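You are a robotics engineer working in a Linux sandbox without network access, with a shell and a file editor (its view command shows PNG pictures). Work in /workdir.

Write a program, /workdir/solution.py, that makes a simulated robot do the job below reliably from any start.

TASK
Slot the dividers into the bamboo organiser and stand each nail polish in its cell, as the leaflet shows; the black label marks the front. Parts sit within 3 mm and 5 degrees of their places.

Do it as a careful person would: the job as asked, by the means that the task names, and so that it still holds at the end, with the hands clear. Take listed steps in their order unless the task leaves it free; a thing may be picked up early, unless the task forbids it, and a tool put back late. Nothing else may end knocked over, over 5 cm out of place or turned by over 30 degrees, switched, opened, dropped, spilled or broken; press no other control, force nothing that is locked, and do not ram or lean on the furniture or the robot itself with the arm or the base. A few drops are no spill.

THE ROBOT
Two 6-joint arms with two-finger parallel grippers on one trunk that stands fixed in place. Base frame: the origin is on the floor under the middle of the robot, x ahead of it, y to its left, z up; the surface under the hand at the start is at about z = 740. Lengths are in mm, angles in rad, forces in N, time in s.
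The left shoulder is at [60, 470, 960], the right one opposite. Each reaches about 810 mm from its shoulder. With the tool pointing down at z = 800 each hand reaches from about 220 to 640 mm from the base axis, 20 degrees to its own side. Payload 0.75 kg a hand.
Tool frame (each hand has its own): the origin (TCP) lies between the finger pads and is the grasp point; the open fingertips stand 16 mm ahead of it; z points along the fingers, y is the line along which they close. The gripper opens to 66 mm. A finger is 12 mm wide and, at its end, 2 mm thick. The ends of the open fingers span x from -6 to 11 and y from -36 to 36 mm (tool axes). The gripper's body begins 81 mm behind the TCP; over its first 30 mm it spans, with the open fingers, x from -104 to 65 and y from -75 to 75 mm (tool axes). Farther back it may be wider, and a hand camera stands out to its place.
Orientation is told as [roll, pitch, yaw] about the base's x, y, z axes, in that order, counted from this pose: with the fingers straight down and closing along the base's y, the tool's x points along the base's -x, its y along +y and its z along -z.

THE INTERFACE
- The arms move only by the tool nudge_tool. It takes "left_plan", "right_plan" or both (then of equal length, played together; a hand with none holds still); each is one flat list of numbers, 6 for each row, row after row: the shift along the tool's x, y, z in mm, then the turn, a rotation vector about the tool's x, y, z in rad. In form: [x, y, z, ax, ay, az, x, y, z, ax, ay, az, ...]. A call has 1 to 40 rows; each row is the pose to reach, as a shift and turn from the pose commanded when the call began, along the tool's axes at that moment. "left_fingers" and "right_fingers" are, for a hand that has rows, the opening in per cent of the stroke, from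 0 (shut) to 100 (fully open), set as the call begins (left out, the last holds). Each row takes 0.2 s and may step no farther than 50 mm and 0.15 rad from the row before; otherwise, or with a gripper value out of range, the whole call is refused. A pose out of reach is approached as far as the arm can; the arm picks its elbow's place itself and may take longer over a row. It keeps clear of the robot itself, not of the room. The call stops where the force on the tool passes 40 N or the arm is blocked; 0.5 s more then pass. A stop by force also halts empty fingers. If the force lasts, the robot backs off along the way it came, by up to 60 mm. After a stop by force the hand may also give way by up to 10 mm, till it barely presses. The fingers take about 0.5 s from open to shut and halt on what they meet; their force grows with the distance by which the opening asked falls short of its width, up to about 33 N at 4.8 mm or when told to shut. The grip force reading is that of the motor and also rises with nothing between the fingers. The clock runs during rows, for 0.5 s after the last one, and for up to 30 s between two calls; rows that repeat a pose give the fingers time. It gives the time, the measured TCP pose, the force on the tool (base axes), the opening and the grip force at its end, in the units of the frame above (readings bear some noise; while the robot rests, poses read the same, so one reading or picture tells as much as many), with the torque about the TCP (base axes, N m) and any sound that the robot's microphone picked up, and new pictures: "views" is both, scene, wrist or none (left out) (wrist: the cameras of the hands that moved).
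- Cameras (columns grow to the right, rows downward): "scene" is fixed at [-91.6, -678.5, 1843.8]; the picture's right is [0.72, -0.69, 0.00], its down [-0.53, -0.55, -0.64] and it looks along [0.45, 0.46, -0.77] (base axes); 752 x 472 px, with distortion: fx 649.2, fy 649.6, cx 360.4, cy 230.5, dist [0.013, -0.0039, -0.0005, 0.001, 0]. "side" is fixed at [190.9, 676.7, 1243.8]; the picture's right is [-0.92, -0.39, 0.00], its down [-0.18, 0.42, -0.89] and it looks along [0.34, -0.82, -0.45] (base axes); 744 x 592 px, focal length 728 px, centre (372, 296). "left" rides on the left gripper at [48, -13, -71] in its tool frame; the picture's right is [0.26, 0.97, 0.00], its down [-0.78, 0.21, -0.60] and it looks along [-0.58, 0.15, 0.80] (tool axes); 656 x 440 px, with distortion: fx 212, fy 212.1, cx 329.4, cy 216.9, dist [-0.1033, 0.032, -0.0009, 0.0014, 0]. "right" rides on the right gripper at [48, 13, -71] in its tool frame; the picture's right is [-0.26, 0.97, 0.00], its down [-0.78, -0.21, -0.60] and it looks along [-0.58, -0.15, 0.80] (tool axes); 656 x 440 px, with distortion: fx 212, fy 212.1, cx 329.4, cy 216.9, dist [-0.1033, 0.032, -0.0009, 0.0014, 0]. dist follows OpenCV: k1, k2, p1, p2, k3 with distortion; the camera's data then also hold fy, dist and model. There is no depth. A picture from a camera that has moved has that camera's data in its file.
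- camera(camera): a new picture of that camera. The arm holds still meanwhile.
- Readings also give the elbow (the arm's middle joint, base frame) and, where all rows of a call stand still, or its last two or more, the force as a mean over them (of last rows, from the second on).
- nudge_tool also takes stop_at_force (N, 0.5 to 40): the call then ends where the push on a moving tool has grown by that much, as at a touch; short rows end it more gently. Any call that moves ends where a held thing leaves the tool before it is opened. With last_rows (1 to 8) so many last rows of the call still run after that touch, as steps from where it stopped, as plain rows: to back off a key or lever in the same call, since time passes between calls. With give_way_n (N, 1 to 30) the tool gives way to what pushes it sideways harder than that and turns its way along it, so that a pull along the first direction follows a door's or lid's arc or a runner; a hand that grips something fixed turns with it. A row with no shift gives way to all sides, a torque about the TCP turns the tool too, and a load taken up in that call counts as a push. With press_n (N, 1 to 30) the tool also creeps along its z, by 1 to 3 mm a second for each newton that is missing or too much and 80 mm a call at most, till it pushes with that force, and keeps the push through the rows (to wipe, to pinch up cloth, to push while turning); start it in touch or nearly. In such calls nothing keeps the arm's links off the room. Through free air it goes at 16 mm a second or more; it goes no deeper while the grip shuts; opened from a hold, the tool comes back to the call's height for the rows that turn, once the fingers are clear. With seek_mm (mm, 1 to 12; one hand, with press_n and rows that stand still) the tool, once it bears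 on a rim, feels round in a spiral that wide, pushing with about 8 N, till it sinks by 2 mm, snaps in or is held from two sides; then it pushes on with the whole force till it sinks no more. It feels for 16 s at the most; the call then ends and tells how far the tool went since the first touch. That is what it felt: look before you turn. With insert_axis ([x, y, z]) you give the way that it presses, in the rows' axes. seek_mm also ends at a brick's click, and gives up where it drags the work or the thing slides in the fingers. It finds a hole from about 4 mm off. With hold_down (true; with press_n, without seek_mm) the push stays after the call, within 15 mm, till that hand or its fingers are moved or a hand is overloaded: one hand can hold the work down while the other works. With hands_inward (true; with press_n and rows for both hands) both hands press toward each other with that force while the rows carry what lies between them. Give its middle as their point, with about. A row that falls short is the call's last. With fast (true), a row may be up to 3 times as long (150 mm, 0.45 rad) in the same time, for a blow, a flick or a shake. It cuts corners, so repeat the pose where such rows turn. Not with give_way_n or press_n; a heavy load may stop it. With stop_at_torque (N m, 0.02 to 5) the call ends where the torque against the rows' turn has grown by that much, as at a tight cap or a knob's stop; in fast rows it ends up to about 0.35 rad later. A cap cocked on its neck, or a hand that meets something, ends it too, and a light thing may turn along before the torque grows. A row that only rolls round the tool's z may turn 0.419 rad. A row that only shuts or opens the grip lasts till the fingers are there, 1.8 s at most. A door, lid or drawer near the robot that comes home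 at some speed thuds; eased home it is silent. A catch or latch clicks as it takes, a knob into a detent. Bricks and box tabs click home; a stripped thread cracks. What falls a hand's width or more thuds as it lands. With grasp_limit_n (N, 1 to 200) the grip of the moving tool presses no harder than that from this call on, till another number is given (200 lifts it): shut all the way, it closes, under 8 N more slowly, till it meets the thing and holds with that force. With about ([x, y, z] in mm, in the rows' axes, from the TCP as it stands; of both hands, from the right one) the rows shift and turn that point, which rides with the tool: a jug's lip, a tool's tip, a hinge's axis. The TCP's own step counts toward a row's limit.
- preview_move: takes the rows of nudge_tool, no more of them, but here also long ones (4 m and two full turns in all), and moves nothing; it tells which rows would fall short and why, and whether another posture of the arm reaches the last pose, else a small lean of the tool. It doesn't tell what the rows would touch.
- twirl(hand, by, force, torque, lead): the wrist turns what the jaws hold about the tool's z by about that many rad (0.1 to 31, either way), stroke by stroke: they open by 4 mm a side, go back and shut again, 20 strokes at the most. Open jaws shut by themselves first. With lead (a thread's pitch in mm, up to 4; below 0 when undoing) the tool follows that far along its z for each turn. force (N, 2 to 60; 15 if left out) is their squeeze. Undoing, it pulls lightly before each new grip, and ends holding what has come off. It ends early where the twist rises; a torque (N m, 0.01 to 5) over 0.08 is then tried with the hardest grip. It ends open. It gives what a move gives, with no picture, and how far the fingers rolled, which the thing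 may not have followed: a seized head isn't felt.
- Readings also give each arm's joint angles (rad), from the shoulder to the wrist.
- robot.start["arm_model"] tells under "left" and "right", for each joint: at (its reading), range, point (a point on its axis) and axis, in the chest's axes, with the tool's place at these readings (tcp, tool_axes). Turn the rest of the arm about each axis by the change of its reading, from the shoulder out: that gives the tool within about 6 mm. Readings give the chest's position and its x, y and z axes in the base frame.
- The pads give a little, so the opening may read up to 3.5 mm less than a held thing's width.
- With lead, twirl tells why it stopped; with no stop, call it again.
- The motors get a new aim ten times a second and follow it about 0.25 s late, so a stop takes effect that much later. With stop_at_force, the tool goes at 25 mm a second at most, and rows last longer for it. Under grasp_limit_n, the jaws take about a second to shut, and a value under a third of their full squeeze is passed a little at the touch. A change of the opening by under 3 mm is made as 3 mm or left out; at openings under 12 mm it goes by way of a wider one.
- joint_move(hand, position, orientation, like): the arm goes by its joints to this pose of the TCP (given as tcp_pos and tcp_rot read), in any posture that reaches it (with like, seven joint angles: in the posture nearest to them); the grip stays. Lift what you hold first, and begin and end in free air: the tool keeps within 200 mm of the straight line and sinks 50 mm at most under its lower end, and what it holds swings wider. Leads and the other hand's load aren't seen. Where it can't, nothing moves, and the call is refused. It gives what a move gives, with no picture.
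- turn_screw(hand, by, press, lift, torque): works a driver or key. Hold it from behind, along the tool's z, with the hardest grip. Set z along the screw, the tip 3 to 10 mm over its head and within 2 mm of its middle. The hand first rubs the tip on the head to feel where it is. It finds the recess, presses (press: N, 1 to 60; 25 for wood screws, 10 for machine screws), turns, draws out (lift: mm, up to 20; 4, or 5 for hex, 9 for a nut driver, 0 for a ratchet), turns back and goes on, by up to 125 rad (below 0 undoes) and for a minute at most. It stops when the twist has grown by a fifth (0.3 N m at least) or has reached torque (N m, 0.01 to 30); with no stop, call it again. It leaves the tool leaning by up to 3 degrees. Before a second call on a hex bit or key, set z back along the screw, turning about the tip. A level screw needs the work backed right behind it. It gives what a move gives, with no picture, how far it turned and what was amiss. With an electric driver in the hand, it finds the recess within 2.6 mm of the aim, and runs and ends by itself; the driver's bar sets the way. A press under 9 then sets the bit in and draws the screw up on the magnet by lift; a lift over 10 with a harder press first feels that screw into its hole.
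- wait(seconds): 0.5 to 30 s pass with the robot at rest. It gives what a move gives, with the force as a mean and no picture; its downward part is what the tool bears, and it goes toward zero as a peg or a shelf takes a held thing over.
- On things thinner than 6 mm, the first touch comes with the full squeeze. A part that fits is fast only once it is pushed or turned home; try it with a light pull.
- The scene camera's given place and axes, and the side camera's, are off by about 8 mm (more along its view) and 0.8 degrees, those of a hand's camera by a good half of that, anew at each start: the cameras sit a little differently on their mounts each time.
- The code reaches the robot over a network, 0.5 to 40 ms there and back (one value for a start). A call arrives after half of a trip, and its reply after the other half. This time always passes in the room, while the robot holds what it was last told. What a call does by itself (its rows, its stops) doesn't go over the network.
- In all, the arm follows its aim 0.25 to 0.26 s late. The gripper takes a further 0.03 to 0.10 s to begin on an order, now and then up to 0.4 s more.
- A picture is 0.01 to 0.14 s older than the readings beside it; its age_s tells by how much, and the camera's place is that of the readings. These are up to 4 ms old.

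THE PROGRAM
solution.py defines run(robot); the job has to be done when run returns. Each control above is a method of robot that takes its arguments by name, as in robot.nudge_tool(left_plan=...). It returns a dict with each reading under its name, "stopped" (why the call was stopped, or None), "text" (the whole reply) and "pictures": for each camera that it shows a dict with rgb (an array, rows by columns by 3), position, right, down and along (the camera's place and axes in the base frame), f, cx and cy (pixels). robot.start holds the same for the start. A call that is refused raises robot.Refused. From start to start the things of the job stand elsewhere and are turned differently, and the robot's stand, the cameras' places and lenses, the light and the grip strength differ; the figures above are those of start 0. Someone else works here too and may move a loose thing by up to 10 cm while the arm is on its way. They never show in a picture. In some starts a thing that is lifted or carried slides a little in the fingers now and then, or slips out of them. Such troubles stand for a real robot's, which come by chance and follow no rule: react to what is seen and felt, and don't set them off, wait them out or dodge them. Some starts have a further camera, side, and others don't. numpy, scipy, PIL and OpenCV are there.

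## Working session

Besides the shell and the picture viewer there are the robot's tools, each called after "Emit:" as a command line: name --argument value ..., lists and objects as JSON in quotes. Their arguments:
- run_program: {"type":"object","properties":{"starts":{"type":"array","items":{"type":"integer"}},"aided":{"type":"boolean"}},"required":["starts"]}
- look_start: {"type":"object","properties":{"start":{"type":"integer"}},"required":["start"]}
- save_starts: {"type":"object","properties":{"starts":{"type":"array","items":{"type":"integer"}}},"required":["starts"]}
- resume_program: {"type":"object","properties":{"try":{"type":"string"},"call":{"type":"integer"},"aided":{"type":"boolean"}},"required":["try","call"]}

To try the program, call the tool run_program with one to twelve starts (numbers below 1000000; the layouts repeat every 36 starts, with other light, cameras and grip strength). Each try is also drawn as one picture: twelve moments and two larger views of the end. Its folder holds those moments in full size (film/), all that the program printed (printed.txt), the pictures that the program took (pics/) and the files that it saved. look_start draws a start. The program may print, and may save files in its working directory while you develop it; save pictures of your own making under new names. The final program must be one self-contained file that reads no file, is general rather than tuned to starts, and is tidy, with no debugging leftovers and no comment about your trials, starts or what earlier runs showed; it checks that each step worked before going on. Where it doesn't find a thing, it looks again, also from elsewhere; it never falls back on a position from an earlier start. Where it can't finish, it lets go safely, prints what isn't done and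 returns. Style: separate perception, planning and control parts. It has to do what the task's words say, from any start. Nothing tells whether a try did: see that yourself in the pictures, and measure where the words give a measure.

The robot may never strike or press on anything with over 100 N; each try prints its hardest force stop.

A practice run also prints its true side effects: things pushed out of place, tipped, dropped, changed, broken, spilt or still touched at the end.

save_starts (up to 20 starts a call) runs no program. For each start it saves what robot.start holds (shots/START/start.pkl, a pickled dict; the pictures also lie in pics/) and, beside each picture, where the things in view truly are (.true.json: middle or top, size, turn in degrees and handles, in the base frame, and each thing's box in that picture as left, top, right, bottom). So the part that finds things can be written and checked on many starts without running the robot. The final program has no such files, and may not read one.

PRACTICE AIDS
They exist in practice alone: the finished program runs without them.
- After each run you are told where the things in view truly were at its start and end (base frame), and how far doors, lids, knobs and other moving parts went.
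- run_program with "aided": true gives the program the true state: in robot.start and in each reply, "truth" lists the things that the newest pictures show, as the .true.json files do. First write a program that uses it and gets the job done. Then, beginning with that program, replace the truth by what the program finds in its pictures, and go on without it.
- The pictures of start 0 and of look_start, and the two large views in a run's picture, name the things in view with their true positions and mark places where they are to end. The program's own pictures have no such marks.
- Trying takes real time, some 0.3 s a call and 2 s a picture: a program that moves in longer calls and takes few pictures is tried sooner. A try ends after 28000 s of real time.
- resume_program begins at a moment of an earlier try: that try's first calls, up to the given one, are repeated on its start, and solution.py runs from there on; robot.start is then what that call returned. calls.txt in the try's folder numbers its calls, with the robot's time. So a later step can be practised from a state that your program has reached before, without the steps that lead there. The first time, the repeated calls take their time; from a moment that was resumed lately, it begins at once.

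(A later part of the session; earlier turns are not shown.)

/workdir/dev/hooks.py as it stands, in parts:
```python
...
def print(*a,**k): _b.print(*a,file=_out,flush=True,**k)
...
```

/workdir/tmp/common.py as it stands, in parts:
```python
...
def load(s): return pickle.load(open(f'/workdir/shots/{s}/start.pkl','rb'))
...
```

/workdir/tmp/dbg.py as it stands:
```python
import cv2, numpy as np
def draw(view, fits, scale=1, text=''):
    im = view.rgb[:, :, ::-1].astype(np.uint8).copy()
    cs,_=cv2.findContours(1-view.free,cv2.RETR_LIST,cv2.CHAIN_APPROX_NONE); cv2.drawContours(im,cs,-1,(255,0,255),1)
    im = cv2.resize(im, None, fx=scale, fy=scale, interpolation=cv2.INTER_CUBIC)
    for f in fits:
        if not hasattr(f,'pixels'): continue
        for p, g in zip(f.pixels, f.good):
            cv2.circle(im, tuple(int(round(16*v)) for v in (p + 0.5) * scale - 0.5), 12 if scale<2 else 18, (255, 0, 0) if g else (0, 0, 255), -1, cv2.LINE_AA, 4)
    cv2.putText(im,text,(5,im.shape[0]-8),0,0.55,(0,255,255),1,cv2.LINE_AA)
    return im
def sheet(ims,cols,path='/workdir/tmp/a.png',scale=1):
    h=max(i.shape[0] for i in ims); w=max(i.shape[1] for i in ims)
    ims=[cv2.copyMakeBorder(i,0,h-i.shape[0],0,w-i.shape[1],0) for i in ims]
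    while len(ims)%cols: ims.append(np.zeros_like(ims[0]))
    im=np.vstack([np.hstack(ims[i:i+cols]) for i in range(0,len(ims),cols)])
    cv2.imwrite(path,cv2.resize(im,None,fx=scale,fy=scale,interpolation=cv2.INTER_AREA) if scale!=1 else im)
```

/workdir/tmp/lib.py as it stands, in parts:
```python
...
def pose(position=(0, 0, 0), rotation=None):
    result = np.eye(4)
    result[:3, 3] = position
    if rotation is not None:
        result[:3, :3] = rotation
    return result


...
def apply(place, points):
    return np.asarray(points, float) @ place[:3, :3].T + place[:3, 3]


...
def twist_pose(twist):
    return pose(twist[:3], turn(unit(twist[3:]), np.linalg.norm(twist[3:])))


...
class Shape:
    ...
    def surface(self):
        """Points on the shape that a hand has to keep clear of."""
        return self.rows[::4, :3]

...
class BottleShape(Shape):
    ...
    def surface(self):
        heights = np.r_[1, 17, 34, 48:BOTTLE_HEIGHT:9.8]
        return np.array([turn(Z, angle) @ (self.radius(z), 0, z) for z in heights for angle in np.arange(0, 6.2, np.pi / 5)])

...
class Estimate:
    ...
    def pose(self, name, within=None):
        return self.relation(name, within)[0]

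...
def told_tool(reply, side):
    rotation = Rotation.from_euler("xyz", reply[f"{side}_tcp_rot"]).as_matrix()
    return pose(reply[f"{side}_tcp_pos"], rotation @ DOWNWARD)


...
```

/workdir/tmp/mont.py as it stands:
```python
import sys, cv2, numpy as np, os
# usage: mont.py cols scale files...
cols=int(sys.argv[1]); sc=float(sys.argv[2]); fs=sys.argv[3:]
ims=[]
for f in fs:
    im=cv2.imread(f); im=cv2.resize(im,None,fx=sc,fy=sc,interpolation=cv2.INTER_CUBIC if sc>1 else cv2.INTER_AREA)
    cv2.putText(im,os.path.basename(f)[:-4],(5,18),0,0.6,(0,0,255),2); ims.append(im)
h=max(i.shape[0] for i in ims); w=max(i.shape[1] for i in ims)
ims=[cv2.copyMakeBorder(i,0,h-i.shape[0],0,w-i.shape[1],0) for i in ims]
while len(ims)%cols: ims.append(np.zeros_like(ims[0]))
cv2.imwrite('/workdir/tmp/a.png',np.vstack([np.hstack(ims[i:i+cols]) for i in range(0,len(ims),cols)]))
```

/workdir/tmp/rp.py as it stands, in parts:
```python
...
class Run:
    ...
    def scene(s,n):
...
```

Emit:
run_program --starts '[51]' --aided true

```text
start 51: the program ran to its end; ended at 694 s after 349 calls; force stops 0; side effects: none; picture: runs/025_start51/film.png
truly, at the start (base frame, mm): long divider middle [611.0, 375.0, 765.0], turned 0.0 degrees; long divider middle [611.0, 309.0, 765.0], turned 0.0 degrees; long divider middle [611.0, 243.0, 765.0], turned 0.0 degrees; short divider middle [612.0, 408.0, 765.0], turned 0.0 degrees; short divider middle [611.0, 342.0, 765.0], turned 0.0 degrees; short divider middle [611.0, 276.0, 765.0], turned 0.0 degrees; short divider middle [611.0, 210.0, 765.0], turned 0.0 degrees; nail polish bottle middle [642.0, -287.0, 784.0], turned -90.0 degrees; nail polish bottle middle [578.0, -213.0, 784.0], turned -90.0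 degrees; nail polish bottle middle [514.0, -287.0, 784.0], turned -90.0 degrees; nail polish bottle middle [706.0, -213.0, 784.0], turned -90.0 degrees; nail polish bottle middle [514.0, -213.0, 784.0], turned -90.0 degrees; nail polish bottle middle [578.0, -287.0, 784.0], turned -90.0 degrees; nail polish bottle middle [642.0, -213.0, 784.0], turned -90.0 degrees; divider tray middle [611.0, 309.0, 749.0], turned -90.0 degrees; bamboo organiser middle [590.0, 10.0, 763.0], turned -90.0 degrees
truly, at the end (base frame, mm): long divider middle [611.0, 382.0, 765.0], turned -1.0 degrees; long divider middle [606.0, 305.0, 760.0], turned 0.0 degrees; long divider middle [409.0, -35.0, 766.0], turned 65.0 degrees; short divider middle [612.0, 415.0, 765.0], turned 0.0 degrees; short divider middle [611.0, 349.0, 765.0], turned -1.0 degrees; short divider middle [611.0, 283.0, 765.0], turned 0.0 degrees; short divider middle [610.0, 217.0, 765.0], turned 0.0 degrees; nail polish bottle middle [642.0, -287.0, 784.0], turned -90.0 degrees; nail polish bottle middle [578.0, -213.0, 784.0], turned -90.0 degrees; nail polish bottle middle [514.0, -287.0, 784.0], turned -90.0 degrees; nail polish bottle middle [706.0, -213.0, 784.0], turned -90.0 degrees; nail polish bottle middle [514.0, -213.0, 784.0], turned -90.0 degrees; nail polish bottle middle [578.0, -287.0, 784.0], turned -90.0 degrees; nail polish bottle middle [642.0, -213.0, 784.0], turned -90.0 degrees; divider tray middle [611.0, 316.0, 749.0], turned -90.0 degrees; white tray middle [610.0, -250.0, 745.0], turned -90.0 degrees
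[38] INJECTED DROP
[41] TROUBLE long divider 2 slipped out of the fingers
[67] TROUBLE long divider 2 cannot be brought to its place as it is held
[81] TROUBLE the organiser has been moved
[89] TROUBLE long divider 2 cannot be brought to its place as it is held
[142] INJECTED DROP
[145] TROUBLE long divider 4 slipped out of the fingers
[173] TROUBLE long divider 4 is not in the fingers
[197] TROUBLE long divider 4 is not where it was
[233] TROUBLE long divider 4 is not in the fingers
[252] TROUBLE long divider 4 is not in the fingers
[270] TROUBLE long divider 4 is out of reach
[292] TROUBLE long divider 4 is not where it was
[316] TROUBLE long divider 4 is not in the fingers
[347] TROUBLE long divider 4 is not in the fingers
    if _S[name]>_OPT.get(name,99): raise SystemError('dev stop')
SystemError: dev stop
calls 349 looks 137 real 660 cpu 71
```

```bash
cd /workdir && sed -n 24,215p runs/025_start51/dbg.txt | cut -c1-175
```

```text
[38] INJECTED DROP
[41] TROUBLE long divider 2 slipped out of the fingers
[42] t=81 seek divider 2
   [44] left : orgr 0.86/250 s1.4 rack 0.80/389 s1.1 div2 0.23/114 s2.1 div2 0.16/45 s1.2 
   [46] left : orgr 0.95/221 s0.6 rack 0.87/271 s0.2 div2 0.02/41 s0.2 div2 0.00/0 s-1.0 
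   [48] left : orgr 0.97/337 s1.0 rack 0.85/252 s0.3 div2 0.17/94 s0.6 div2 0.00/0 s-1.0 
      suspect [306. 349. 742.] z-axis [-0.33  0.94 -0.04] x-axis [0.94 0.33 0.01]
   [50] left : orgr 0.86/251 s0.6 rack 0.79/527 s0.7 div2 0.20/104 s2.3 div2 0.17/48 s1.4 div2 0.71/175 s1.3 div2 0.83/180 s1.3 
   [52] left : orgr 0.97/165 s0.7 rack 0.85/273 s0.2 div2 0.85/190 s3.4 | div2 true-est [-0.1 -0.6 -1.1] tilt 90
      is_in_grooves along -260.6 side [  -2.8 -227.2] up [-43.8 -42.2] F [-1.4, 9.6, -2.3]
[52] t=100 take divider 2
      grip divider 2 [312. 350. 742.] z-axis [-0.33  0.94  0.01] x-axis [ 0.94  0.33 -0.01] open 56 width 40 crowd 0 held [  4. -12. -20.] tilt -110
   [54] left : div2 0.79/247 s2.0 
   [56] left : div2 1.00/270 s1.9 
[60] t=117 hover divider 2
[60] t=117 set_down left
      rest [349.  75. 787.] z-axis [ 0.17  0.99 -0.  ] x-axis [ 0.99 -0.17 -0.  ]
   [62] right: orgr 0.63/196 s1.1 
   [63] left : orgr 0.95/276 s2.1 
   [62] right: rack 0.77/520 s2.6 
   [63] left : rack 0.88/74 s1.8 
   [62] right: div2 0.85/117 s0.4 | div2 true-est [-0.   0.2 -0.4] tilt 90
   [63] left : div2 0.72/242 s0.9 | div2 true-est [-0.3 -0.1 -0.1] tilt 90
[67] TROUBLE long divider 2 cannot be brought to its place as it is held
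      is_in_grooves along 71.6 side [-179.7   77.3] up [1.9 1.8] F [0.6, 0.5, -7.6]
[67] t=131 take divider 2
      grip divider 2 [349.  75. 787.] z-axis [ 0.17  0.99 -0.  ] x-axis [ 0.99 -0.17 -0.  ] open 63 width 5 crowd 48 held [ -3. -13. -17.] tilt 10
   [70] left : orgr 0.90/457 s1.3 div2 0.97/211 s0.4 | div2 true-est [-0.3 -0.3 -0.7] tilt 90
   [72] left : orgr 0.85/467 s1.0 div2 0.95/241 s0.7 | div2 true-est [-0.  -0.3 -0.6] tilt 90
[76] t=151 hover divider 2
   [80] right: orgr 0.04/328 s1.8 
   [81] left : orgr 0.06/476 s1.0 
   [80] right: orgr 0.29/211 s1.4 orgr 0.90/303 s0.9 orgr 0.66/304 s2.7 orgr 0.26/229 s2.5 orgr 0.30/208 s2.7 orgr 0.31/208 s1.0 
[81] TROUBLE the organiser has been moved
[82] t=168 hover divider 2
[82] t=168 set_down left
      rest [315. 201. 780.] z-axis [-0.  0.  1.] x-axis [-0.43 -0.9   0.  ]
   [84] right: orgr 0.96/82 s1.0 
   [85] left : orgr 0.94/238 s1.1 
   [84] right: rack 0.76/776 s2.5 
   [85] left : rack 0.00/0 s-1.0 
   [84] right: div2 0.76/186 s2.0 | div2 true-est [-1.1 -1.5 -0.4] tilt 6
   [85] left : div2 0.95/149 s1.0 | div2 true-est [-1.  -1.5 -0.2] tilt 6
[89] TROUBLE long divider 2 cannot be brought to its place as it is held
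      is_in_grooves along -139.0 side [-303. -257.] up [-45.7 -45.8] F [0.6, -0.8, -7.3]
[89] t=182 slide
   [91] left : orgr 0.99/371 s1.5 
   [92] right: orgr 0.99/216 s1.1 
   [94] left : orgr 0.99/327 s1.3 
   [95] right: orgr 0.86/269 s2.1 
   [102] left : orgr 0.95/382 s0.9 
   [103] right: orgr 0.88/220 s0.6 
[103] t=208 take divider 2
      grip divider 2 [315. 201. 780.] z-axis [-0.  0.  1.] x-axis [-0.43 -0.9   0.  ] open 19 width 5 crowd 0 held [  8.   0. -10.] tilt 30
   [106] left : div2 0.95/183 s0.2 
   [108] left : div2 0.91/193 s1.2 
[112] t=228 hover divider 2
   [115] right: orgr 0.80/327 s0.6 
   [116] left : orgr 0.79/363 s2.3 
   [115] right: div2 0.72/151 s0.6 | div2 true-est [ 0.9 -0.2  0.9] tilt 3
   [116] left : div2 0.91/132 s1.8 | div2 true-est [1.  0.1 1.2] tilt 3
      hover       along 1.9 side [-3.1 -2. ] up [23.5 38.1] F [3.2, -2.3, 3.8]
   [121] right: orgr 0.80/332 s0.5 
   [122] left : orgr 0.93/398 s1.1 
   [121] right: div2 0.74/154 s0.8 | div2 true-est [-0.5  0.4  0.4] tilt 2
   [122] left : div2 0.96/127 s0.8 | div2 true-est [-0.5  0.5  0.4] tilt 2
      enter_near_groove along -0.2 side [ 0.4 -0.9] up [-8.3  1.6] F [15.1, -16.0, -2.9]
      enter_far_groove along -0.2 side [ 0.4 -0.9] up [-8.3  1.6] F [15.1, -16.0, -2.9]
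      enter_far_groove along -0.1 side [ 0.1 -0.6] up [-8.3  1.8] F [9.1, -9.9, -3.6]
   [125] right: orgr 0.79/325 s0.3 
   [126] left : orgr 0.96/383 s0.9 
   [125] right: div2 0.73/150 s0.3 | div2 true-est [-0.3  0.   0.7] tilt 1
   [126] left : div2 0.98/125 s0.7 | div2 true-est [-0.2  0.   0.7] tilt 1
      enter_far_groove along -0.5 side [ 0.1 -0.4] up [-7.9 -7.5] F [-8.8, 9.2, 1.7]
[126] t=252 push_home divider 2
      push_home   along -0.5 side [ 0.1 -0.4] up [-7.9 -7.5] F [-8.8, 9.2, 1.7]
      push_home   along 0.1 side [0.3 1.2] up [-40.7 -40.2] F [-12.7, 14.7, 6.0]
      push_home   along 0.1 side [0.3 1.2] up [-40.7 -40.2] F [-12.7, 14.7, 6.0]
   [130] right: orgr 0.81/491 s0.4 div2 0.87/174 s0.5 | div2 true-est [-0.7 -0.1 -0.4] tilt 0
   [131] left : orgr 0.83/640 s0.7 div2 0.91/183 s0.3 | div2 true-est [-0.7 -0.1 -0.4] tilt 0
      is_in_grooves along 0.1 side [0.3 0.8] up [-39.8 -39.5] F [-1.6, 1.3, -6.4]
      error       along 0.1 side [0.3 0.8] up [-39.8 -39.5] F [-1.6, 1.3, -6.4]
      error divider 2 0.5 [ 0.6 -0.1  0.4]
      is_in_grooves along -323.7 side [203.3 -29.7] up [-42.  -41.5] F [3.9, -5.1, -6.2]
[132] t=261 take divider 4
      grip divider 4 [610. 313. 784.] z-axis [0. 0. 1.] x-axis [ 1. -0. -0.] open 19 width 5 crowd 5 held [  3.  -0. -15.] tilt 10
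   [134] left : rack 0.92/1323 s1.5 div4 0.91/207 s0.3 
   [136] left : rack 0.90/1175 s0.7 div4 0.95/232 s0.6 
[140] t=279 hover divider 4
[142] INJECTED DROP
[145] TROUBLE long divider 4 slipped out of the fingers
[146] t=294 seek divider 4
   [148] left : orgr 0.95/74 s1.4 rack 0.90/926 s1.4 div4 0.34/211 s1.7 div4 0.00/0 s-1.0 
   [150] left : orgr 0.00/0 s-1.0 rack 0.82/857 s1.1 div4 0.26/210 s2.5 div4 0.00/0 s-1.0 
   [152] left : orgr 0.99/86 s1.2 rack 0.95/804 s0.3 div4 0.10/185 s1.5 div4 0.00/0 s-1.0 
      suspect [600. 326. 749.] z-axis [-0.01  0.99  0.12] x-axis [-1.   -0.01  0.03]
   [154] left : orgr 0.97/116 s0.8 rack 0.89/930 s0.8 div4 0.32/224 s2.2 div4 0.00/0 s-1.0 div4 0.66/114 s2.0 div4 0.73/122 s3.3 
   [156] left : orgr 1.00/41 s0.8 rack 0.83/820 s0.5 div4 0.13/157 s0.7 div4 0.28/224 s1.0 div4 0.00/0 s-1.0 div4 0.48/107 s1.4 div4 0.62/124 s2.3 | div4 true-est [-1.1  0.6  
   [158] left : orgr 0.98/139 s0.4 rack 0.91/875 s0.3 div4 0.08/167 s0.6 div4 0.00/196 s0.7 div4 0.00/0 s-1.0 div4 0.43/164 s0.2 div4 0.56/165 s1.4 
      suspect [587. 327. 754.] z-axis [-0.01  0.98  0.19] x-axis [-1.   -0.01  0.01]
   [160] left : orgr 0.99/104 s0.5 rack 0.89/622 s0.5 div4 0.27/169 s2.3 div4 0.00/0 s-1.0 div4 0.74/103 s3.4 div4 0.99/109 s3.7 | div4 true-est [-0.7 -1.   1.6] tilt 90
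   [162] left : orgr 0.98/231 s1.0 rack 0.95/674 s1.0 div4 0.99/159 s2.1 
      is_in_grooves along -333.1 side [195.1 -37.2] up [-21.1 -22.4] F [-16.6, 3.9, -5.4]
[162] t=318 take divider 4
      grip divider 4 [606. 286. 757.] z-axis [ 0.01 -0.99 -0.14] x-axis [-1.   -0.01 -0.  ] open 56 width 40 crowd 32 held [ -3. -12. -20.] tilt 4
   [164] left : rack 0.88/1146 s0.9 div4 0.92/185 s1.7 
   [166] left : rack 0.82/1063 s2.2 div4 0.93/258 s4.2 
      grip divider 4 [606. 285. 758.] z-axis [ 0.01 -1.   -0.03] x-axis [-1.   -0.01 -0.01] open 56 width 40 crowd 68 held [ -4. -12. -20.] tilt -4
   [168] left : rack 0.81/1197 s2.2 div4 0.95/251 s2.4 
   [170] left : rack 0.77/1112 s1.3 div4 0.94/270 s2.0 
[173] TROUBLE long divider 4 is not in the fingers
[175] t=347 seek divider 4
   [177] left : orgr 0.96/99 s0.6 rack 0.89/911 s5.7 div4 0.31/217 s0.8 div4 0.00/0 s-1.0 
   [179] left : orgr 0.98/48 s0.6 rack 0.83/793 s5.6 div4 0.30/207 s1.3 div4 0.00/0 s-1.0 
   [181] left : orgr 0.98/121 s0.7 rack 0.88/878 s4.9 div4 0.00/191 s0.1 div4 0.00/0 s-1.0 
      suspect [595. 309. 741.] z-axis [ 0.08  0.76 -0.65] x-axis [ 1.   -0.1   0.01]
   [183] left : orgr 0.94/146 s0.8 rack 0.90/873 s4.1 div4 0.30/226 s0.8 div4 0.00/0 s-1.0 div4 0.71/167 s3.4 div4 0.88/170 s4.1 
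   [185] left : orgr 0.99/108 s0.4 rack 0.81/795 s4.7 div4 0.31/107 s1.2 div4 0.29/207 s2.5 div4 0.00/0 s-1.0 div4 0.21/121 s1.0 div4 0.64/173 s4.6 | div4 true-est [  1.9   3.
   [187] left : orgr 0.97/175 s0.7 rack 0.95/837 s4.2 div4 0.47/163 s2.1 div4 0.00/129 s0.0 div4 0.00/0 s-1.0 div4 0.70/171 s4.3 div4 0.75/177 s4.5 
      suspect [581. 324. 754.] z-axis [0.   0.97 0.25] x-axis [-1.  0. -0.]
   [189] left : orgr 0.97/109 s0.8 rack 0.85/622 s3.2 div4 0.30/112 s1.1 div4 0.29/174 s1.1 div4 0.00/0 s-1.0 div4 0.42/118 s3.6 div4 0.50/123 s3.6 
   [191] left : orgr 0.97/226 s0.9 rack 0.91/693 s4.2 div4 0.01/175 s0.4 div4 0.00/0 s-1.0 div4 0.42/117 s2.1 div4 0.55/123 s3.0 
   [193] left : orgr 0.96/539 s1.6 rack 0.81/457 s3.0 div4 0.18/126 s1.8 div4 0.33/171 s2.6 div4 0.33/96 s2.1 div4 0.62/82 s3.3 | div4 true-est [12.2  2.4  2.9] tilt 0
   [195] left : orgr 0.95/627 s0.9 rack 0.75/326 s1.7 div4 0.59/69 s0.4 | div4 true-est [ 8.4 -7.6 13.7] tilt 90
      is_in_grooves along -335.8 side [185.5 -48.5] up [-39.8 -39.3] F [-9.7, 9.2, -5.5]
[195] t=382 take divider 4
      grip divider 4 [597. 292. 743.] z-axis [-0.01 -1.   -0.  ] x-axis [-1.    0.01  0.01] open 56 width 40 crowd 39 held [ -0. -14. -20.] tilt -16
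   [197] left : rack 0.84/1173 s3.3 div4 0.00/225 s0.2 
[197] TROUBLE long divider 4 is not where it was
[198] t=392 seek divider 4
   [200] left : orgr 0.98/112 s0.8 rack 0.88/901 s3.7 div4 0.29/221 s0.4 div4 0.00/0 s-1.0 
   [202] left : orgr 1.00/51 s1.1 rack 0.80/845 s3.7 div4 0.30/213 s0.9 div4 0.00/0 s-1.0 
   [204] left : orgr 0.98/128 s0.5 rack 0.86/850 s3.5 div4 0.33/190 s5.5 div4 0.00/0 s-1.0 
      suspect [581. 324. 755.] z-axis [-0.02  0.96  0.29] x-axis [-1.   -0.01 -0.02]
   [206] left : orgr 0.94/177 s0.7 rack 0.88/885 s3.2 div4 0.31/228 s0.7 div4 0.00/0 s-1.0 div4 0.62/167 s1.4 div4 0.61/162 s2.4 
   [208] left : orgr 0.99/113 s0.8 rack 0.82/778 s3.1 div4 0.41/116 s1.5 div4 0.28/211 s1.6 div4 0.00/0 s-1.0 div4 0.54/119 s1.7 div4 0.66/115 s2.9 | div4 true-est [39.5 -4.1 
   [210] left : orgr 0.97/209 s0.8 rack 0.87/809 s3.6 div4 0.47/156 s2.3 div4 0.33/179 s5.5 div4 0.00/0 s-1.0 div4 0.63/179 s3.0 div4 0.55/161 s3.9 
      suspect [580. 325. 753.] z-axis [-0.01  0.97  0.23] x-axis [-1.   -0.01  0.  ]
   [212] left : orgr 0.98/104 s0.7 rack 0.90/622 s1.9 div4 0.02/63 s0.1 div4 0.26/175 s1.2 div4 0.00/0 s-1.0 div4 0.41/120 s3.6 div4 0.52/124 s3.6 
   [214] left : orgr 0.98/218 s0.8 rack 0.91/692 s3.2 div4 0.33/169 s5.3 div4 0.00/0 s-1.0 div4 0.38/123 s0.7 div4 0.52/121 s3.4 
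   [216] left : orgr 0.96/554 s1.4 rack 0.82/449 s2.1 div4 0.17/134 s2.8 div4 0.33/177 s2.4 div4 0.48/90 s2.4 div4 0.51/89 s2.1 
   [218] left : orgr 0.93/625 s1.0 rack 0.70/321 s0.5 div4 0.26/113 s1.5 div4 0.14/291 s2.1 div4 0.35/77 s1.5 div4 0.58/69 s2.8 
   [220] left : orgr 0.00/0 s-1.0 rack 0.84/335 s1.4 div4 0.32/74 s2.7 div4 0.00/0 s-1.0 div4 0.53/68 s2.8 div4 0.47/89 s2.9 
      suspect [595. 278. 764.] z-axis [-0.06 -0.88  0.47] x-axis [-1.    0.09  0.04]
   [222] left : orgr 0.94/133 s0.7 rack 0.91/882 s3.0 div4 0.30/230 s1.0 div4 0.00/0 s-1.0 div4 0.60/176 s3.0 div4 0.12/190 s1.7 
   [224] left : orgr 1.00/89 s0.7 rack 0.83/799 s2.6 div4 0.30/213 s2.3 div4 0.00/0 s-1.0 div4 0.77/118 s3.8 div4 0.67/105 s5.4 | div4 true-est [ 4.3  2.1 -7.6] tilt 90
   [226] left : orgr 0.99/170 s0.4 rack 0.94/851 s2.8 div4 0.76/168 s2.4 
      is_in_grooves along -330.6 side [194.2 -39.9] up [-23.9 -25.2] F [0.2, -1.1, -7.7]
[226] t=443 take divider 4
      grip divider 4 [603. 284. 764.] z-axis [-0.01 -0.99  0.14] x-axis [-1.    0.01 -0.  ] open 56 width 40 crowd 31 held [ -3. -12. -20.] tilt -40
   [228] left : rack 0.90/1223 s2.1 div4 0.57/249 s2.8 
   [230] left : rack 0.81/1083 s1.5 div4 0.58/279 s1.8 
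[233] TROUBLE long divider 4 is not in the fingers
[235] t=462 seek divider 4
   [237] left : orgr 0.98/112 s0.3 rack 0.90/913 s1.7 div4 0.31/219 s1.6 div4 0.00/0 s-1.0 
   [239] left : orgr 1.00/51 s0.7 rack 0.88/799 s1.4 div4 0.31/207 s0.2 div4 0.00/0 s-1.0 
   [241] left : orgr 0.97/135 s0.7 rack 0.93/876 s1.6 div4 0.01/190 s0.3 div4 0.00/0 s-1.0 
      suspect [586. 327. 754.] z-axis [-0.02  0.97  0.23] x-axis [-1.   -0.01 -0.03]
   [243] left : orgr 0.93/160 s0.8 rack 0.89/890 s1.8 div4 0.31/232 s1.2 div4 0.00/0 s-1.0 div4 0.81/160 s3.3 div4 0.99/161 s3.9 
   [245] left : orgr 0.98/82 s0.7 rack 0.84/810 s1.5 div4 0.79/140 s1.4 | div4 true-est [ 0.9  0.4 -2.2] tilt 90
      is_in_grooves along -333.4 side [194.6 -38.3] up [-21.2 -21.3] F [-10.5, 9.0, -1.9]
[245] t=483 take divider 4
      grip divider 4 [604. 285. 757.] z-axis [ 0.   -0.99 -0.12] x-axis [-1. -0.  0.] open 56 width 40 crowd 39 held [ -4. -12. -20.] tilt -55
   [247] left : rack 0.89/1222 s1.9 div4 0.84/182 s1.2 
   [249] left : rack 0.87/1045 s1.6 div4 0.81/180 s1.9 
[252] TROUBLE long divider 4 is not in the fingers
[254] t=507 seek divider 4
   [256] left : orgr 0.96/101 s0.3 rack 0.91/892 s3.9 div4 0.30/222 s0.6 div4 0.00/0 s-1.0 
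   [258] left : orgr 0.98/53 s0.9 rack 0.76/793 s3.2 div4 0.32/201 s1.4 div4 0.00/0 s-1.0 
   [260] left : orgr 0.96/129 s0.3 rack 0.85/878 s3.0 div4 0.00/188 s0.2 div4 0.00/0 s-1.0 
      suspect [590. 324. 753.] z-axis [-0.01  0.95  0.31] x-axis [-1.   -0.01  0.  ]
   [262] left : orgr 0.92/142 s0.4 rack 0.87/907 s3.3 div4 0.30/234 s0.1 div4 0.00/0 s-1.0 div4 0.65/114 s2.1 div4 0.73/115 s3.9 
   [264] left : orgr 0.99/77 s0.8 rack 0.78/762 s2.9 div4 0.08/150 s0.7 div4 0.28/225 s1.8 div4 0.00/0 s-1.0 div4 0.46/109 s1.3 div4 0.66/140 s3.0 | div4 true-est [2.1 4.4 2.7
   [266] left : orgr 0.98/154 s0.3 rack 0.82/865 s2.9 div4 0.05/167 s0.1 div4 0.33/177 s6.1 div4 0.00/0 s-1.0 div4 0.39/153 s0.3 div4 0.50/167 s2.7 
      suspect [578. 326. 756.] z-axis [-0.01  0.97  0.25] x-axis [-1.   -0.01 -0.01]
   [268] left : orgr 0.93/100 s0.5 rack 0.80/625 s2.3 div4 0.26/175 s1.1 div4 0.00/0 s-1.0 div4 0.60/110 s2.3 div4 0.60/124 s3.7 | div4 true-est [47.4 -2.6  5.8] tilt 90
   [270] left : orgr 0.98/239 s0.8 rack 0.83/672 s3.5 div4 0.64/152 s2.3 
      is_in_grooves along -311.3 side [150.5 -83.2] up [-20.  -21.5] F [-16.7, 3.4, -5.9]
[270] t=536 take divider 4
      grip divider 4 [555. 286. 751.] z-axis [-0.   -0.96 -0.28] x-axis [-1.  0. -0.] None
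[270] TROUBLE long divider 4 is out of reach
[270] t=536 seek divider 4
   [272] left : orgr 0.94/328 s0.8 rack 0.86/765 s3.8 div4 0.31/198 s0.6 div4 0.00/0 s-1.0 
   [274] left : orgr 0.98/274 s0.7 rack 0.78/711 s2.4 div4 0.27/199 s1.7 div4 0.00/0 s-1.0 
   [276] left : orgr 0.97/354 s1.1 rack 0.85/704 s3.8 div4 0.01/113 s0.5 div4 0.00/0 s-1.0 
      suspect [597. 297. 744.] z-axis [ 0.06  0.39 -0.92] x-axis [-1.    0.05 -0.04]
   [278] left : orgr 0.95/152 s0.6 rack 0.91/862 s3.1 div4 0.43/227 s1.6 div4 0.00/0 s-1.0 div4 0.73/165 s5.3 div4 0.66/190 s5.6 
   [280] left : orgr 0.98/138 s0.7 rack 0.76/786 s2.7 div4 0.21/95 s2.0 div4 0.30/202 s2.5 div4 0.00/0 s-1.0 div4 0.71/80 s2.9 div4 0.46/79 s2.3 | div4 true-est [13.6  1.2  2.
   [282] left : orgr 0.96/179 s0.5 rack 0.93/838 s3.0 div4 0.49/142 s3.7 div4 0.00/128 s0.3 div4 0.00/0 s-1.0 div4 0.34/119 s1.7 div4 0.42/135 s2.9 
      suspect [580. 326. 754.] z-axis [-0.02  0.96  0.26] x-axis [-1.   -0.01 -0.02]
   [284] left : orgr 0.97/107 s0.7 rack 0.88/619 s1.8 div4 0.29/173 s1.0 div4 0.00/0 s-1.0 div4 0.42/118 s3.8 div4 0.52/123 s3.9 
   [286] left : orgr 0.98/220 s0.7 rack 0.82/701 s3.0 div4 0.33/171 s5.1 div4 0.00/0 s-1.0 div4 0.39/129 s0.7 div4 0.57/120 s4.3 
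```

View /workdir/runs/025_start51/film.png

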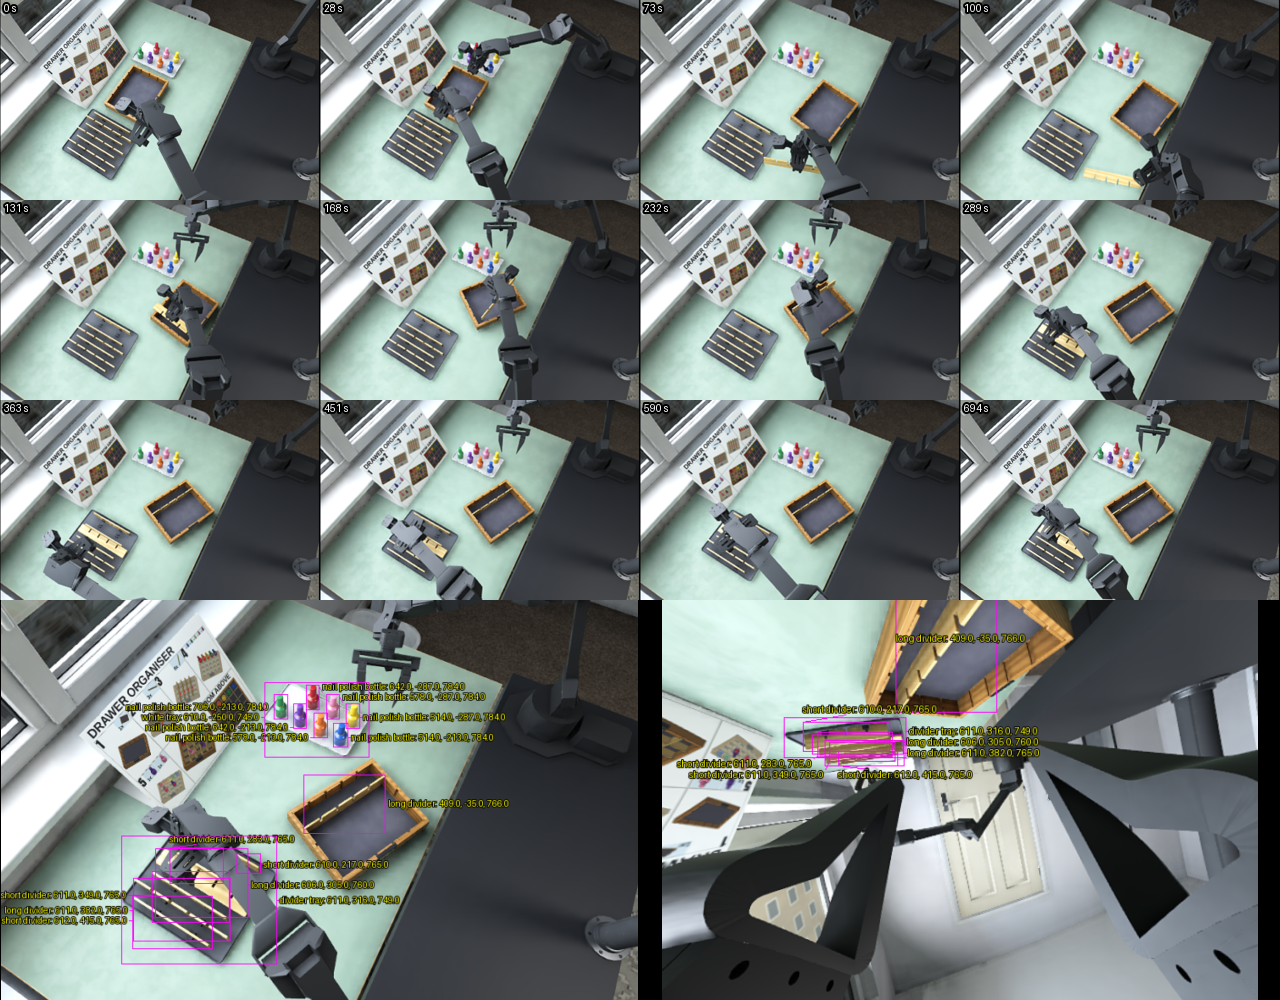

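```bash
cd /workdir/runs/025_start51 && python ../../tmp/mont.py 3 0.5 d063.jpg d070.jpg d072.jpg d080.jpg d081.jpg d085.jpg d162.jpg d166.jpg d170.jpg; sed -n 66,82p calls.txt | cut -c1-200; python - <<'EOF'
import pickle,numpy as np
d=pickle.load(open('log.pkl','rb'))
for n in list(range(72,82))+list(range(170,176)):
    k,kw,o=d['log'][n-1]
    if 'time' in o: print(n,k,o['left_tcp_pos'],o['left_tcp_rot'],o['left_gripper_width'],o['left_ft_force'],o['stopped'])
    if o.get('truth'): print('    ',[(t['name'],t['centre'],t['yaw'],t['tilt']) for t in o['truth'] if 'organiser' in t['name'] or t['tilt']>3])
EOF
```

```text
66 128.3 s nudge_tool
67 130.9 s nudge_tool
68 139.6 s nudge_tool
69 141.9 s nudge_tool
70 142.0 s camera
71 144.3 s nudge_tool
72 144.3 s camera
73 146.0 s nudge_tool
74 147.4 s nudge_tool
75 148.7 s nudge_tool
76 151.0 s nudge_tool
77 159.7 s nudge_tool
78 164.2 s nudge_tool
79 165.6 s nudge_tool
80 165.6 s camera
81 165.6 s camera
82 168.3 s nudge_tool
     [('long divider', [347.0, 54.0, 788.0], -10.0, 90), ('bamboo organiser', [333.0, -23.0, 763.0], -100.0, 0)]
73 nudge_tool [349.1, 61.7, 814.7] [0.818, -0.121, 2.871] 62.6 [-6.5, 7.8, 7.2] None
     [('long divider', [347.0, 54.0, 788.0], -10.0, 90), ('bamboo organiser', [333.0, -23.0, 763.0], -100.0, 0)]
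74 nudge_tool [349.8, 54.3, 812.1] [0.827, -0.11, 2.875] 61.9 [-8.5, 8.6, 14.0] None
     [('long divider', [347.0, 54.0, 788.0], -10.0, 90), ('bamboo organiser', [333.0, -23.0, 763.0], -100.0, 0)]
75 nudge_tool [348.4, 49.7, 813.7] [0.836, -0.101, 2.871] 6.1 [-5.4, 1.6, 13.1] None
     [('long divider', [342.0, 35.0, 798.0], -10.0, 59), ('bamboo organiser', [333.0, -23.0, 763.0], -100.0, 0)]
76 nudge_tool [348.0, 51.5, 871.8] [0.829, -0.112, 2.876] 4.0 [-1.2, -1.5, -8.0] None
     [('long divider', [342.0, 39.0, 854.0], -11.0, 46), ('bamboo organiser', [333.0, -23.0, 763.0], -100.0, 0)]
77 nudge_tool [368.3, -7.0, 853.1] [-0.424, 0.089, -0.391] 4.0 [-13.6, 14.4, -0.6] None
     [('long divider', [361.0, -11.0, 832.0], 158.0, 23), ('bamboo organiser', [419.0, -50.0, 763.0], -126.0, 0)]
78 nudge_tool [377.7, -31.9, 847.8] [-0.037, -0.229, -1.707] 4.0 [-12.5, 17.3, 0.6] None
     [('long divider', [378.0, -31.0, 825.0], 81.0, 9), ('bamboo organiser', [419.0, -50.0, 763.0], -126.0, 0)]
79 nudge_tool [381.3, -32.8, 842.0] [-0.021, -0.234, -1.717] 4.0 [2.5, -4.6, 3.5] None
     [('long divider', [382.0, -32.0, 819.0], 80.0, 9), ('bamboo organiser', [419.0, -50.0, 763.0], -126.0, 0)]
     [('long divider', [382.0, -32.0, 819.0], 80.0, 9), ('bamboo organiser', [419.0, -50.0, 763.0], -126.0, 0)]
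     [('long divider', [382.0, -32.0, 819.0], 80.0, 9), ('bamboo organiser', [419.0, -50.0, 763.0], -126.0, 0)]
     [('long divider', [607.0, 302.0, 760.0], 0.0, 90)]
171 nudge_tool [608.9, 301.3, 782.8] [-0.007, 0.007, 0.035] 56.2 [-0.3, -1.1, 4.0] None
     [('long divider', [607.0, 302.0, 760.0], 0.0, 90)]
172 nudge_tool [609.4, 302.0, 773.2] [-0.007, 0.005, 0.035] 56.2 [4.8, -1.6, 3.9] None
     [('long divider', [607.0, 302.0, 760.0], 0.0, 90), ('short divider', [611.0, 344.0, 765.0], 0.0, 6)]
173 nudge_tool [609.5, 299.9, 772.7] [-0.012, 0.005, 0.03] 43.9 [-2.3, -1.4, 7.5] None
     [('long divider', [607.0, 303.0, 761.0], -1.0, 90)]
174 nudge_tool [609.0, 302.1, 771.0] [-0.012, 0.009, 0.033] 58.0 [5.7, -1.9, 2.9] None
     [('long divider', [607.0, 303.0, 760.0], -1.0, 90), ('short divider', [611.0, 347.0, 765.0], 0.0, 4)]
175 nudge_tool [608.7, 302.3, 871.3] [-0.01, 0.011, 0.026] 58.0 [-0.5, -0.2, -6.4] None
     [('long divider', [607.0, 303.0, 760.0], -1.0, 90)]
```

View /workdir/tmp/a.png

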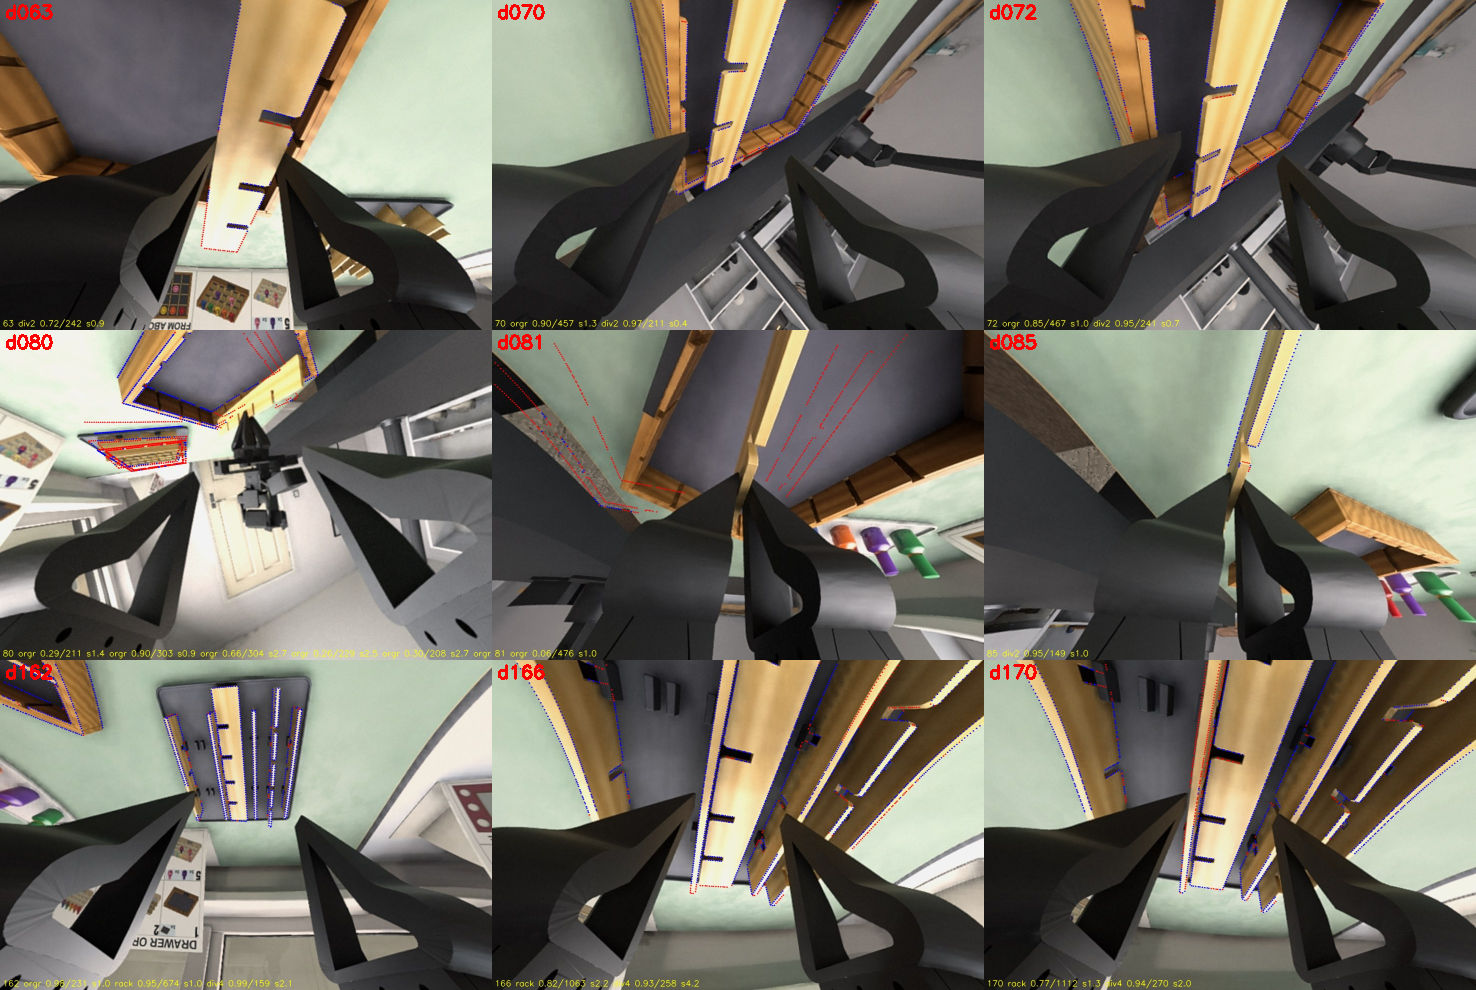

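```bash
cd /workdir/tmp && cat > t27.py <<'EOF'
from rp import *
r=Run('025_start51'); sc,v=r.scene(81)
k,kw,o=r.d['log'][76]; prev=r.d['log'][75][2]
T=told_tool(prev,'left'); rows=np.array(kw['left_plan']).reshape(-1,6)
held=sc.pose('divider 2','left tool'); pts=apply(held,sc.shapes['divider 2'].surface())
print([ (int((T@twist_pose(w))[2,3]),int(apply(T@twist_pose(w),pts)[:,2].min())) for w in rows])
EOF
python t27.py; cd ..; grep -h -B3 "slipped" runs/0[0-2]*/dbg.txt | grep -v INJ | grep "slipped" | sed 's/\[[0-9]*\]//' | sort | uniq -c; grep -c "slipped" runs/0[12]*/dbg.txt | tr '\n' ' '; cd tmp; python t26.py 025_start51 "divider 4" 200 202 204
```

```text
[(870, 850), (845, 821), (845, 824), (845, 820), (844, 814), (844, 807), (844, 799), (843, 791), (843, 781), (842, 777), (842, 772), (842, 767), (842, 763), (841, 758), (841, 754), (841, 750), (840, 746), (840, 742), (840, 739), (839, 737), (839, 735), (839, 733), (838, 732), (838, 731), (837, 731), (837, 732), (837, 732), (836, 734), (836, 736), (835, 738), (835, 741), (835, 744), (834, 747), (834, 751), (833, 754), (833, 758), (833, 762), (832, 766), (832, 770), (831, 774)]
      3  TROUBLE a long divider slipped out of the fingers
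      2  TROUBLE long divider 2 slipped out of the fingers
      1  TROUBLE long divider 4 slipped out of the fingers
      3  TROUBLE the orange bottle slipped out of the fingers
      1  TROUBLE the pink bottle slipped out of the fingers
      2  TROUBLE the purple bottle slipped out of the fingers
      3  TROUBLE the red bottle slipped out of the fingers
runs/015_start4/dbg.txt:0 runs/016_start1/dbg.txt:0 runs/016_start4/dbg.txt:1 runs/017_start1/dbg.txt:1 runs/018_start1/dbg.txt:0 runs/018_start3/dbg.txt:1 runs/019_start3/dbg.txt:0 runs/020_start2/dbg.txt:0 runs/021_start0/dbg.txt:0 runs/021_start2/dbg.txt:2 runs/021_start26/dbg.txt:0 runs/021_start5/dbg.txt:1 runs/021_start6/dbg.txt:1 runs/022_start36/dbg.txt:2 runs/022_start45/dbg.txt:0 runs/022_start53/dbg.txt:0 runs/022_start62/dbg.txt:0 runs/023_start43/dbg.txt:0 runs/023_start47/dbg.txt:0 runs/023_start49/dbg.txt:0 runs/023_start51/dbg.txt:0 runs/023_start66/dbg.txt:1 runs/024_start47/dbg.txt:2 runs/024_start51/dbg.txt:1 runs/025_start51/dbg.txt:2 0.5603208541870117
[[ -1.    -0.    -0.02 580.32]
 [ -0.02  -0.28   0.96 324.48]
 [ -0.01   0.96   0.27 753.94]
 [  0.     0.     0.     1.  ]] [580.65 305.25 748.44]
[('long divider', [607.0, 303.0, 760.0], 90, -1.0)]
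200 True [561.03 295.48 742.65] [-0. -1.  0.] rack 0.8020833333333334 96
202 True [565.24 310.56 742.48] [-0. -1. -0.] rack 0.660377358490566 106
204 False [597.24 312.24 743.43] [-0.01 -1.   -0.  ] table 0.9 90
```

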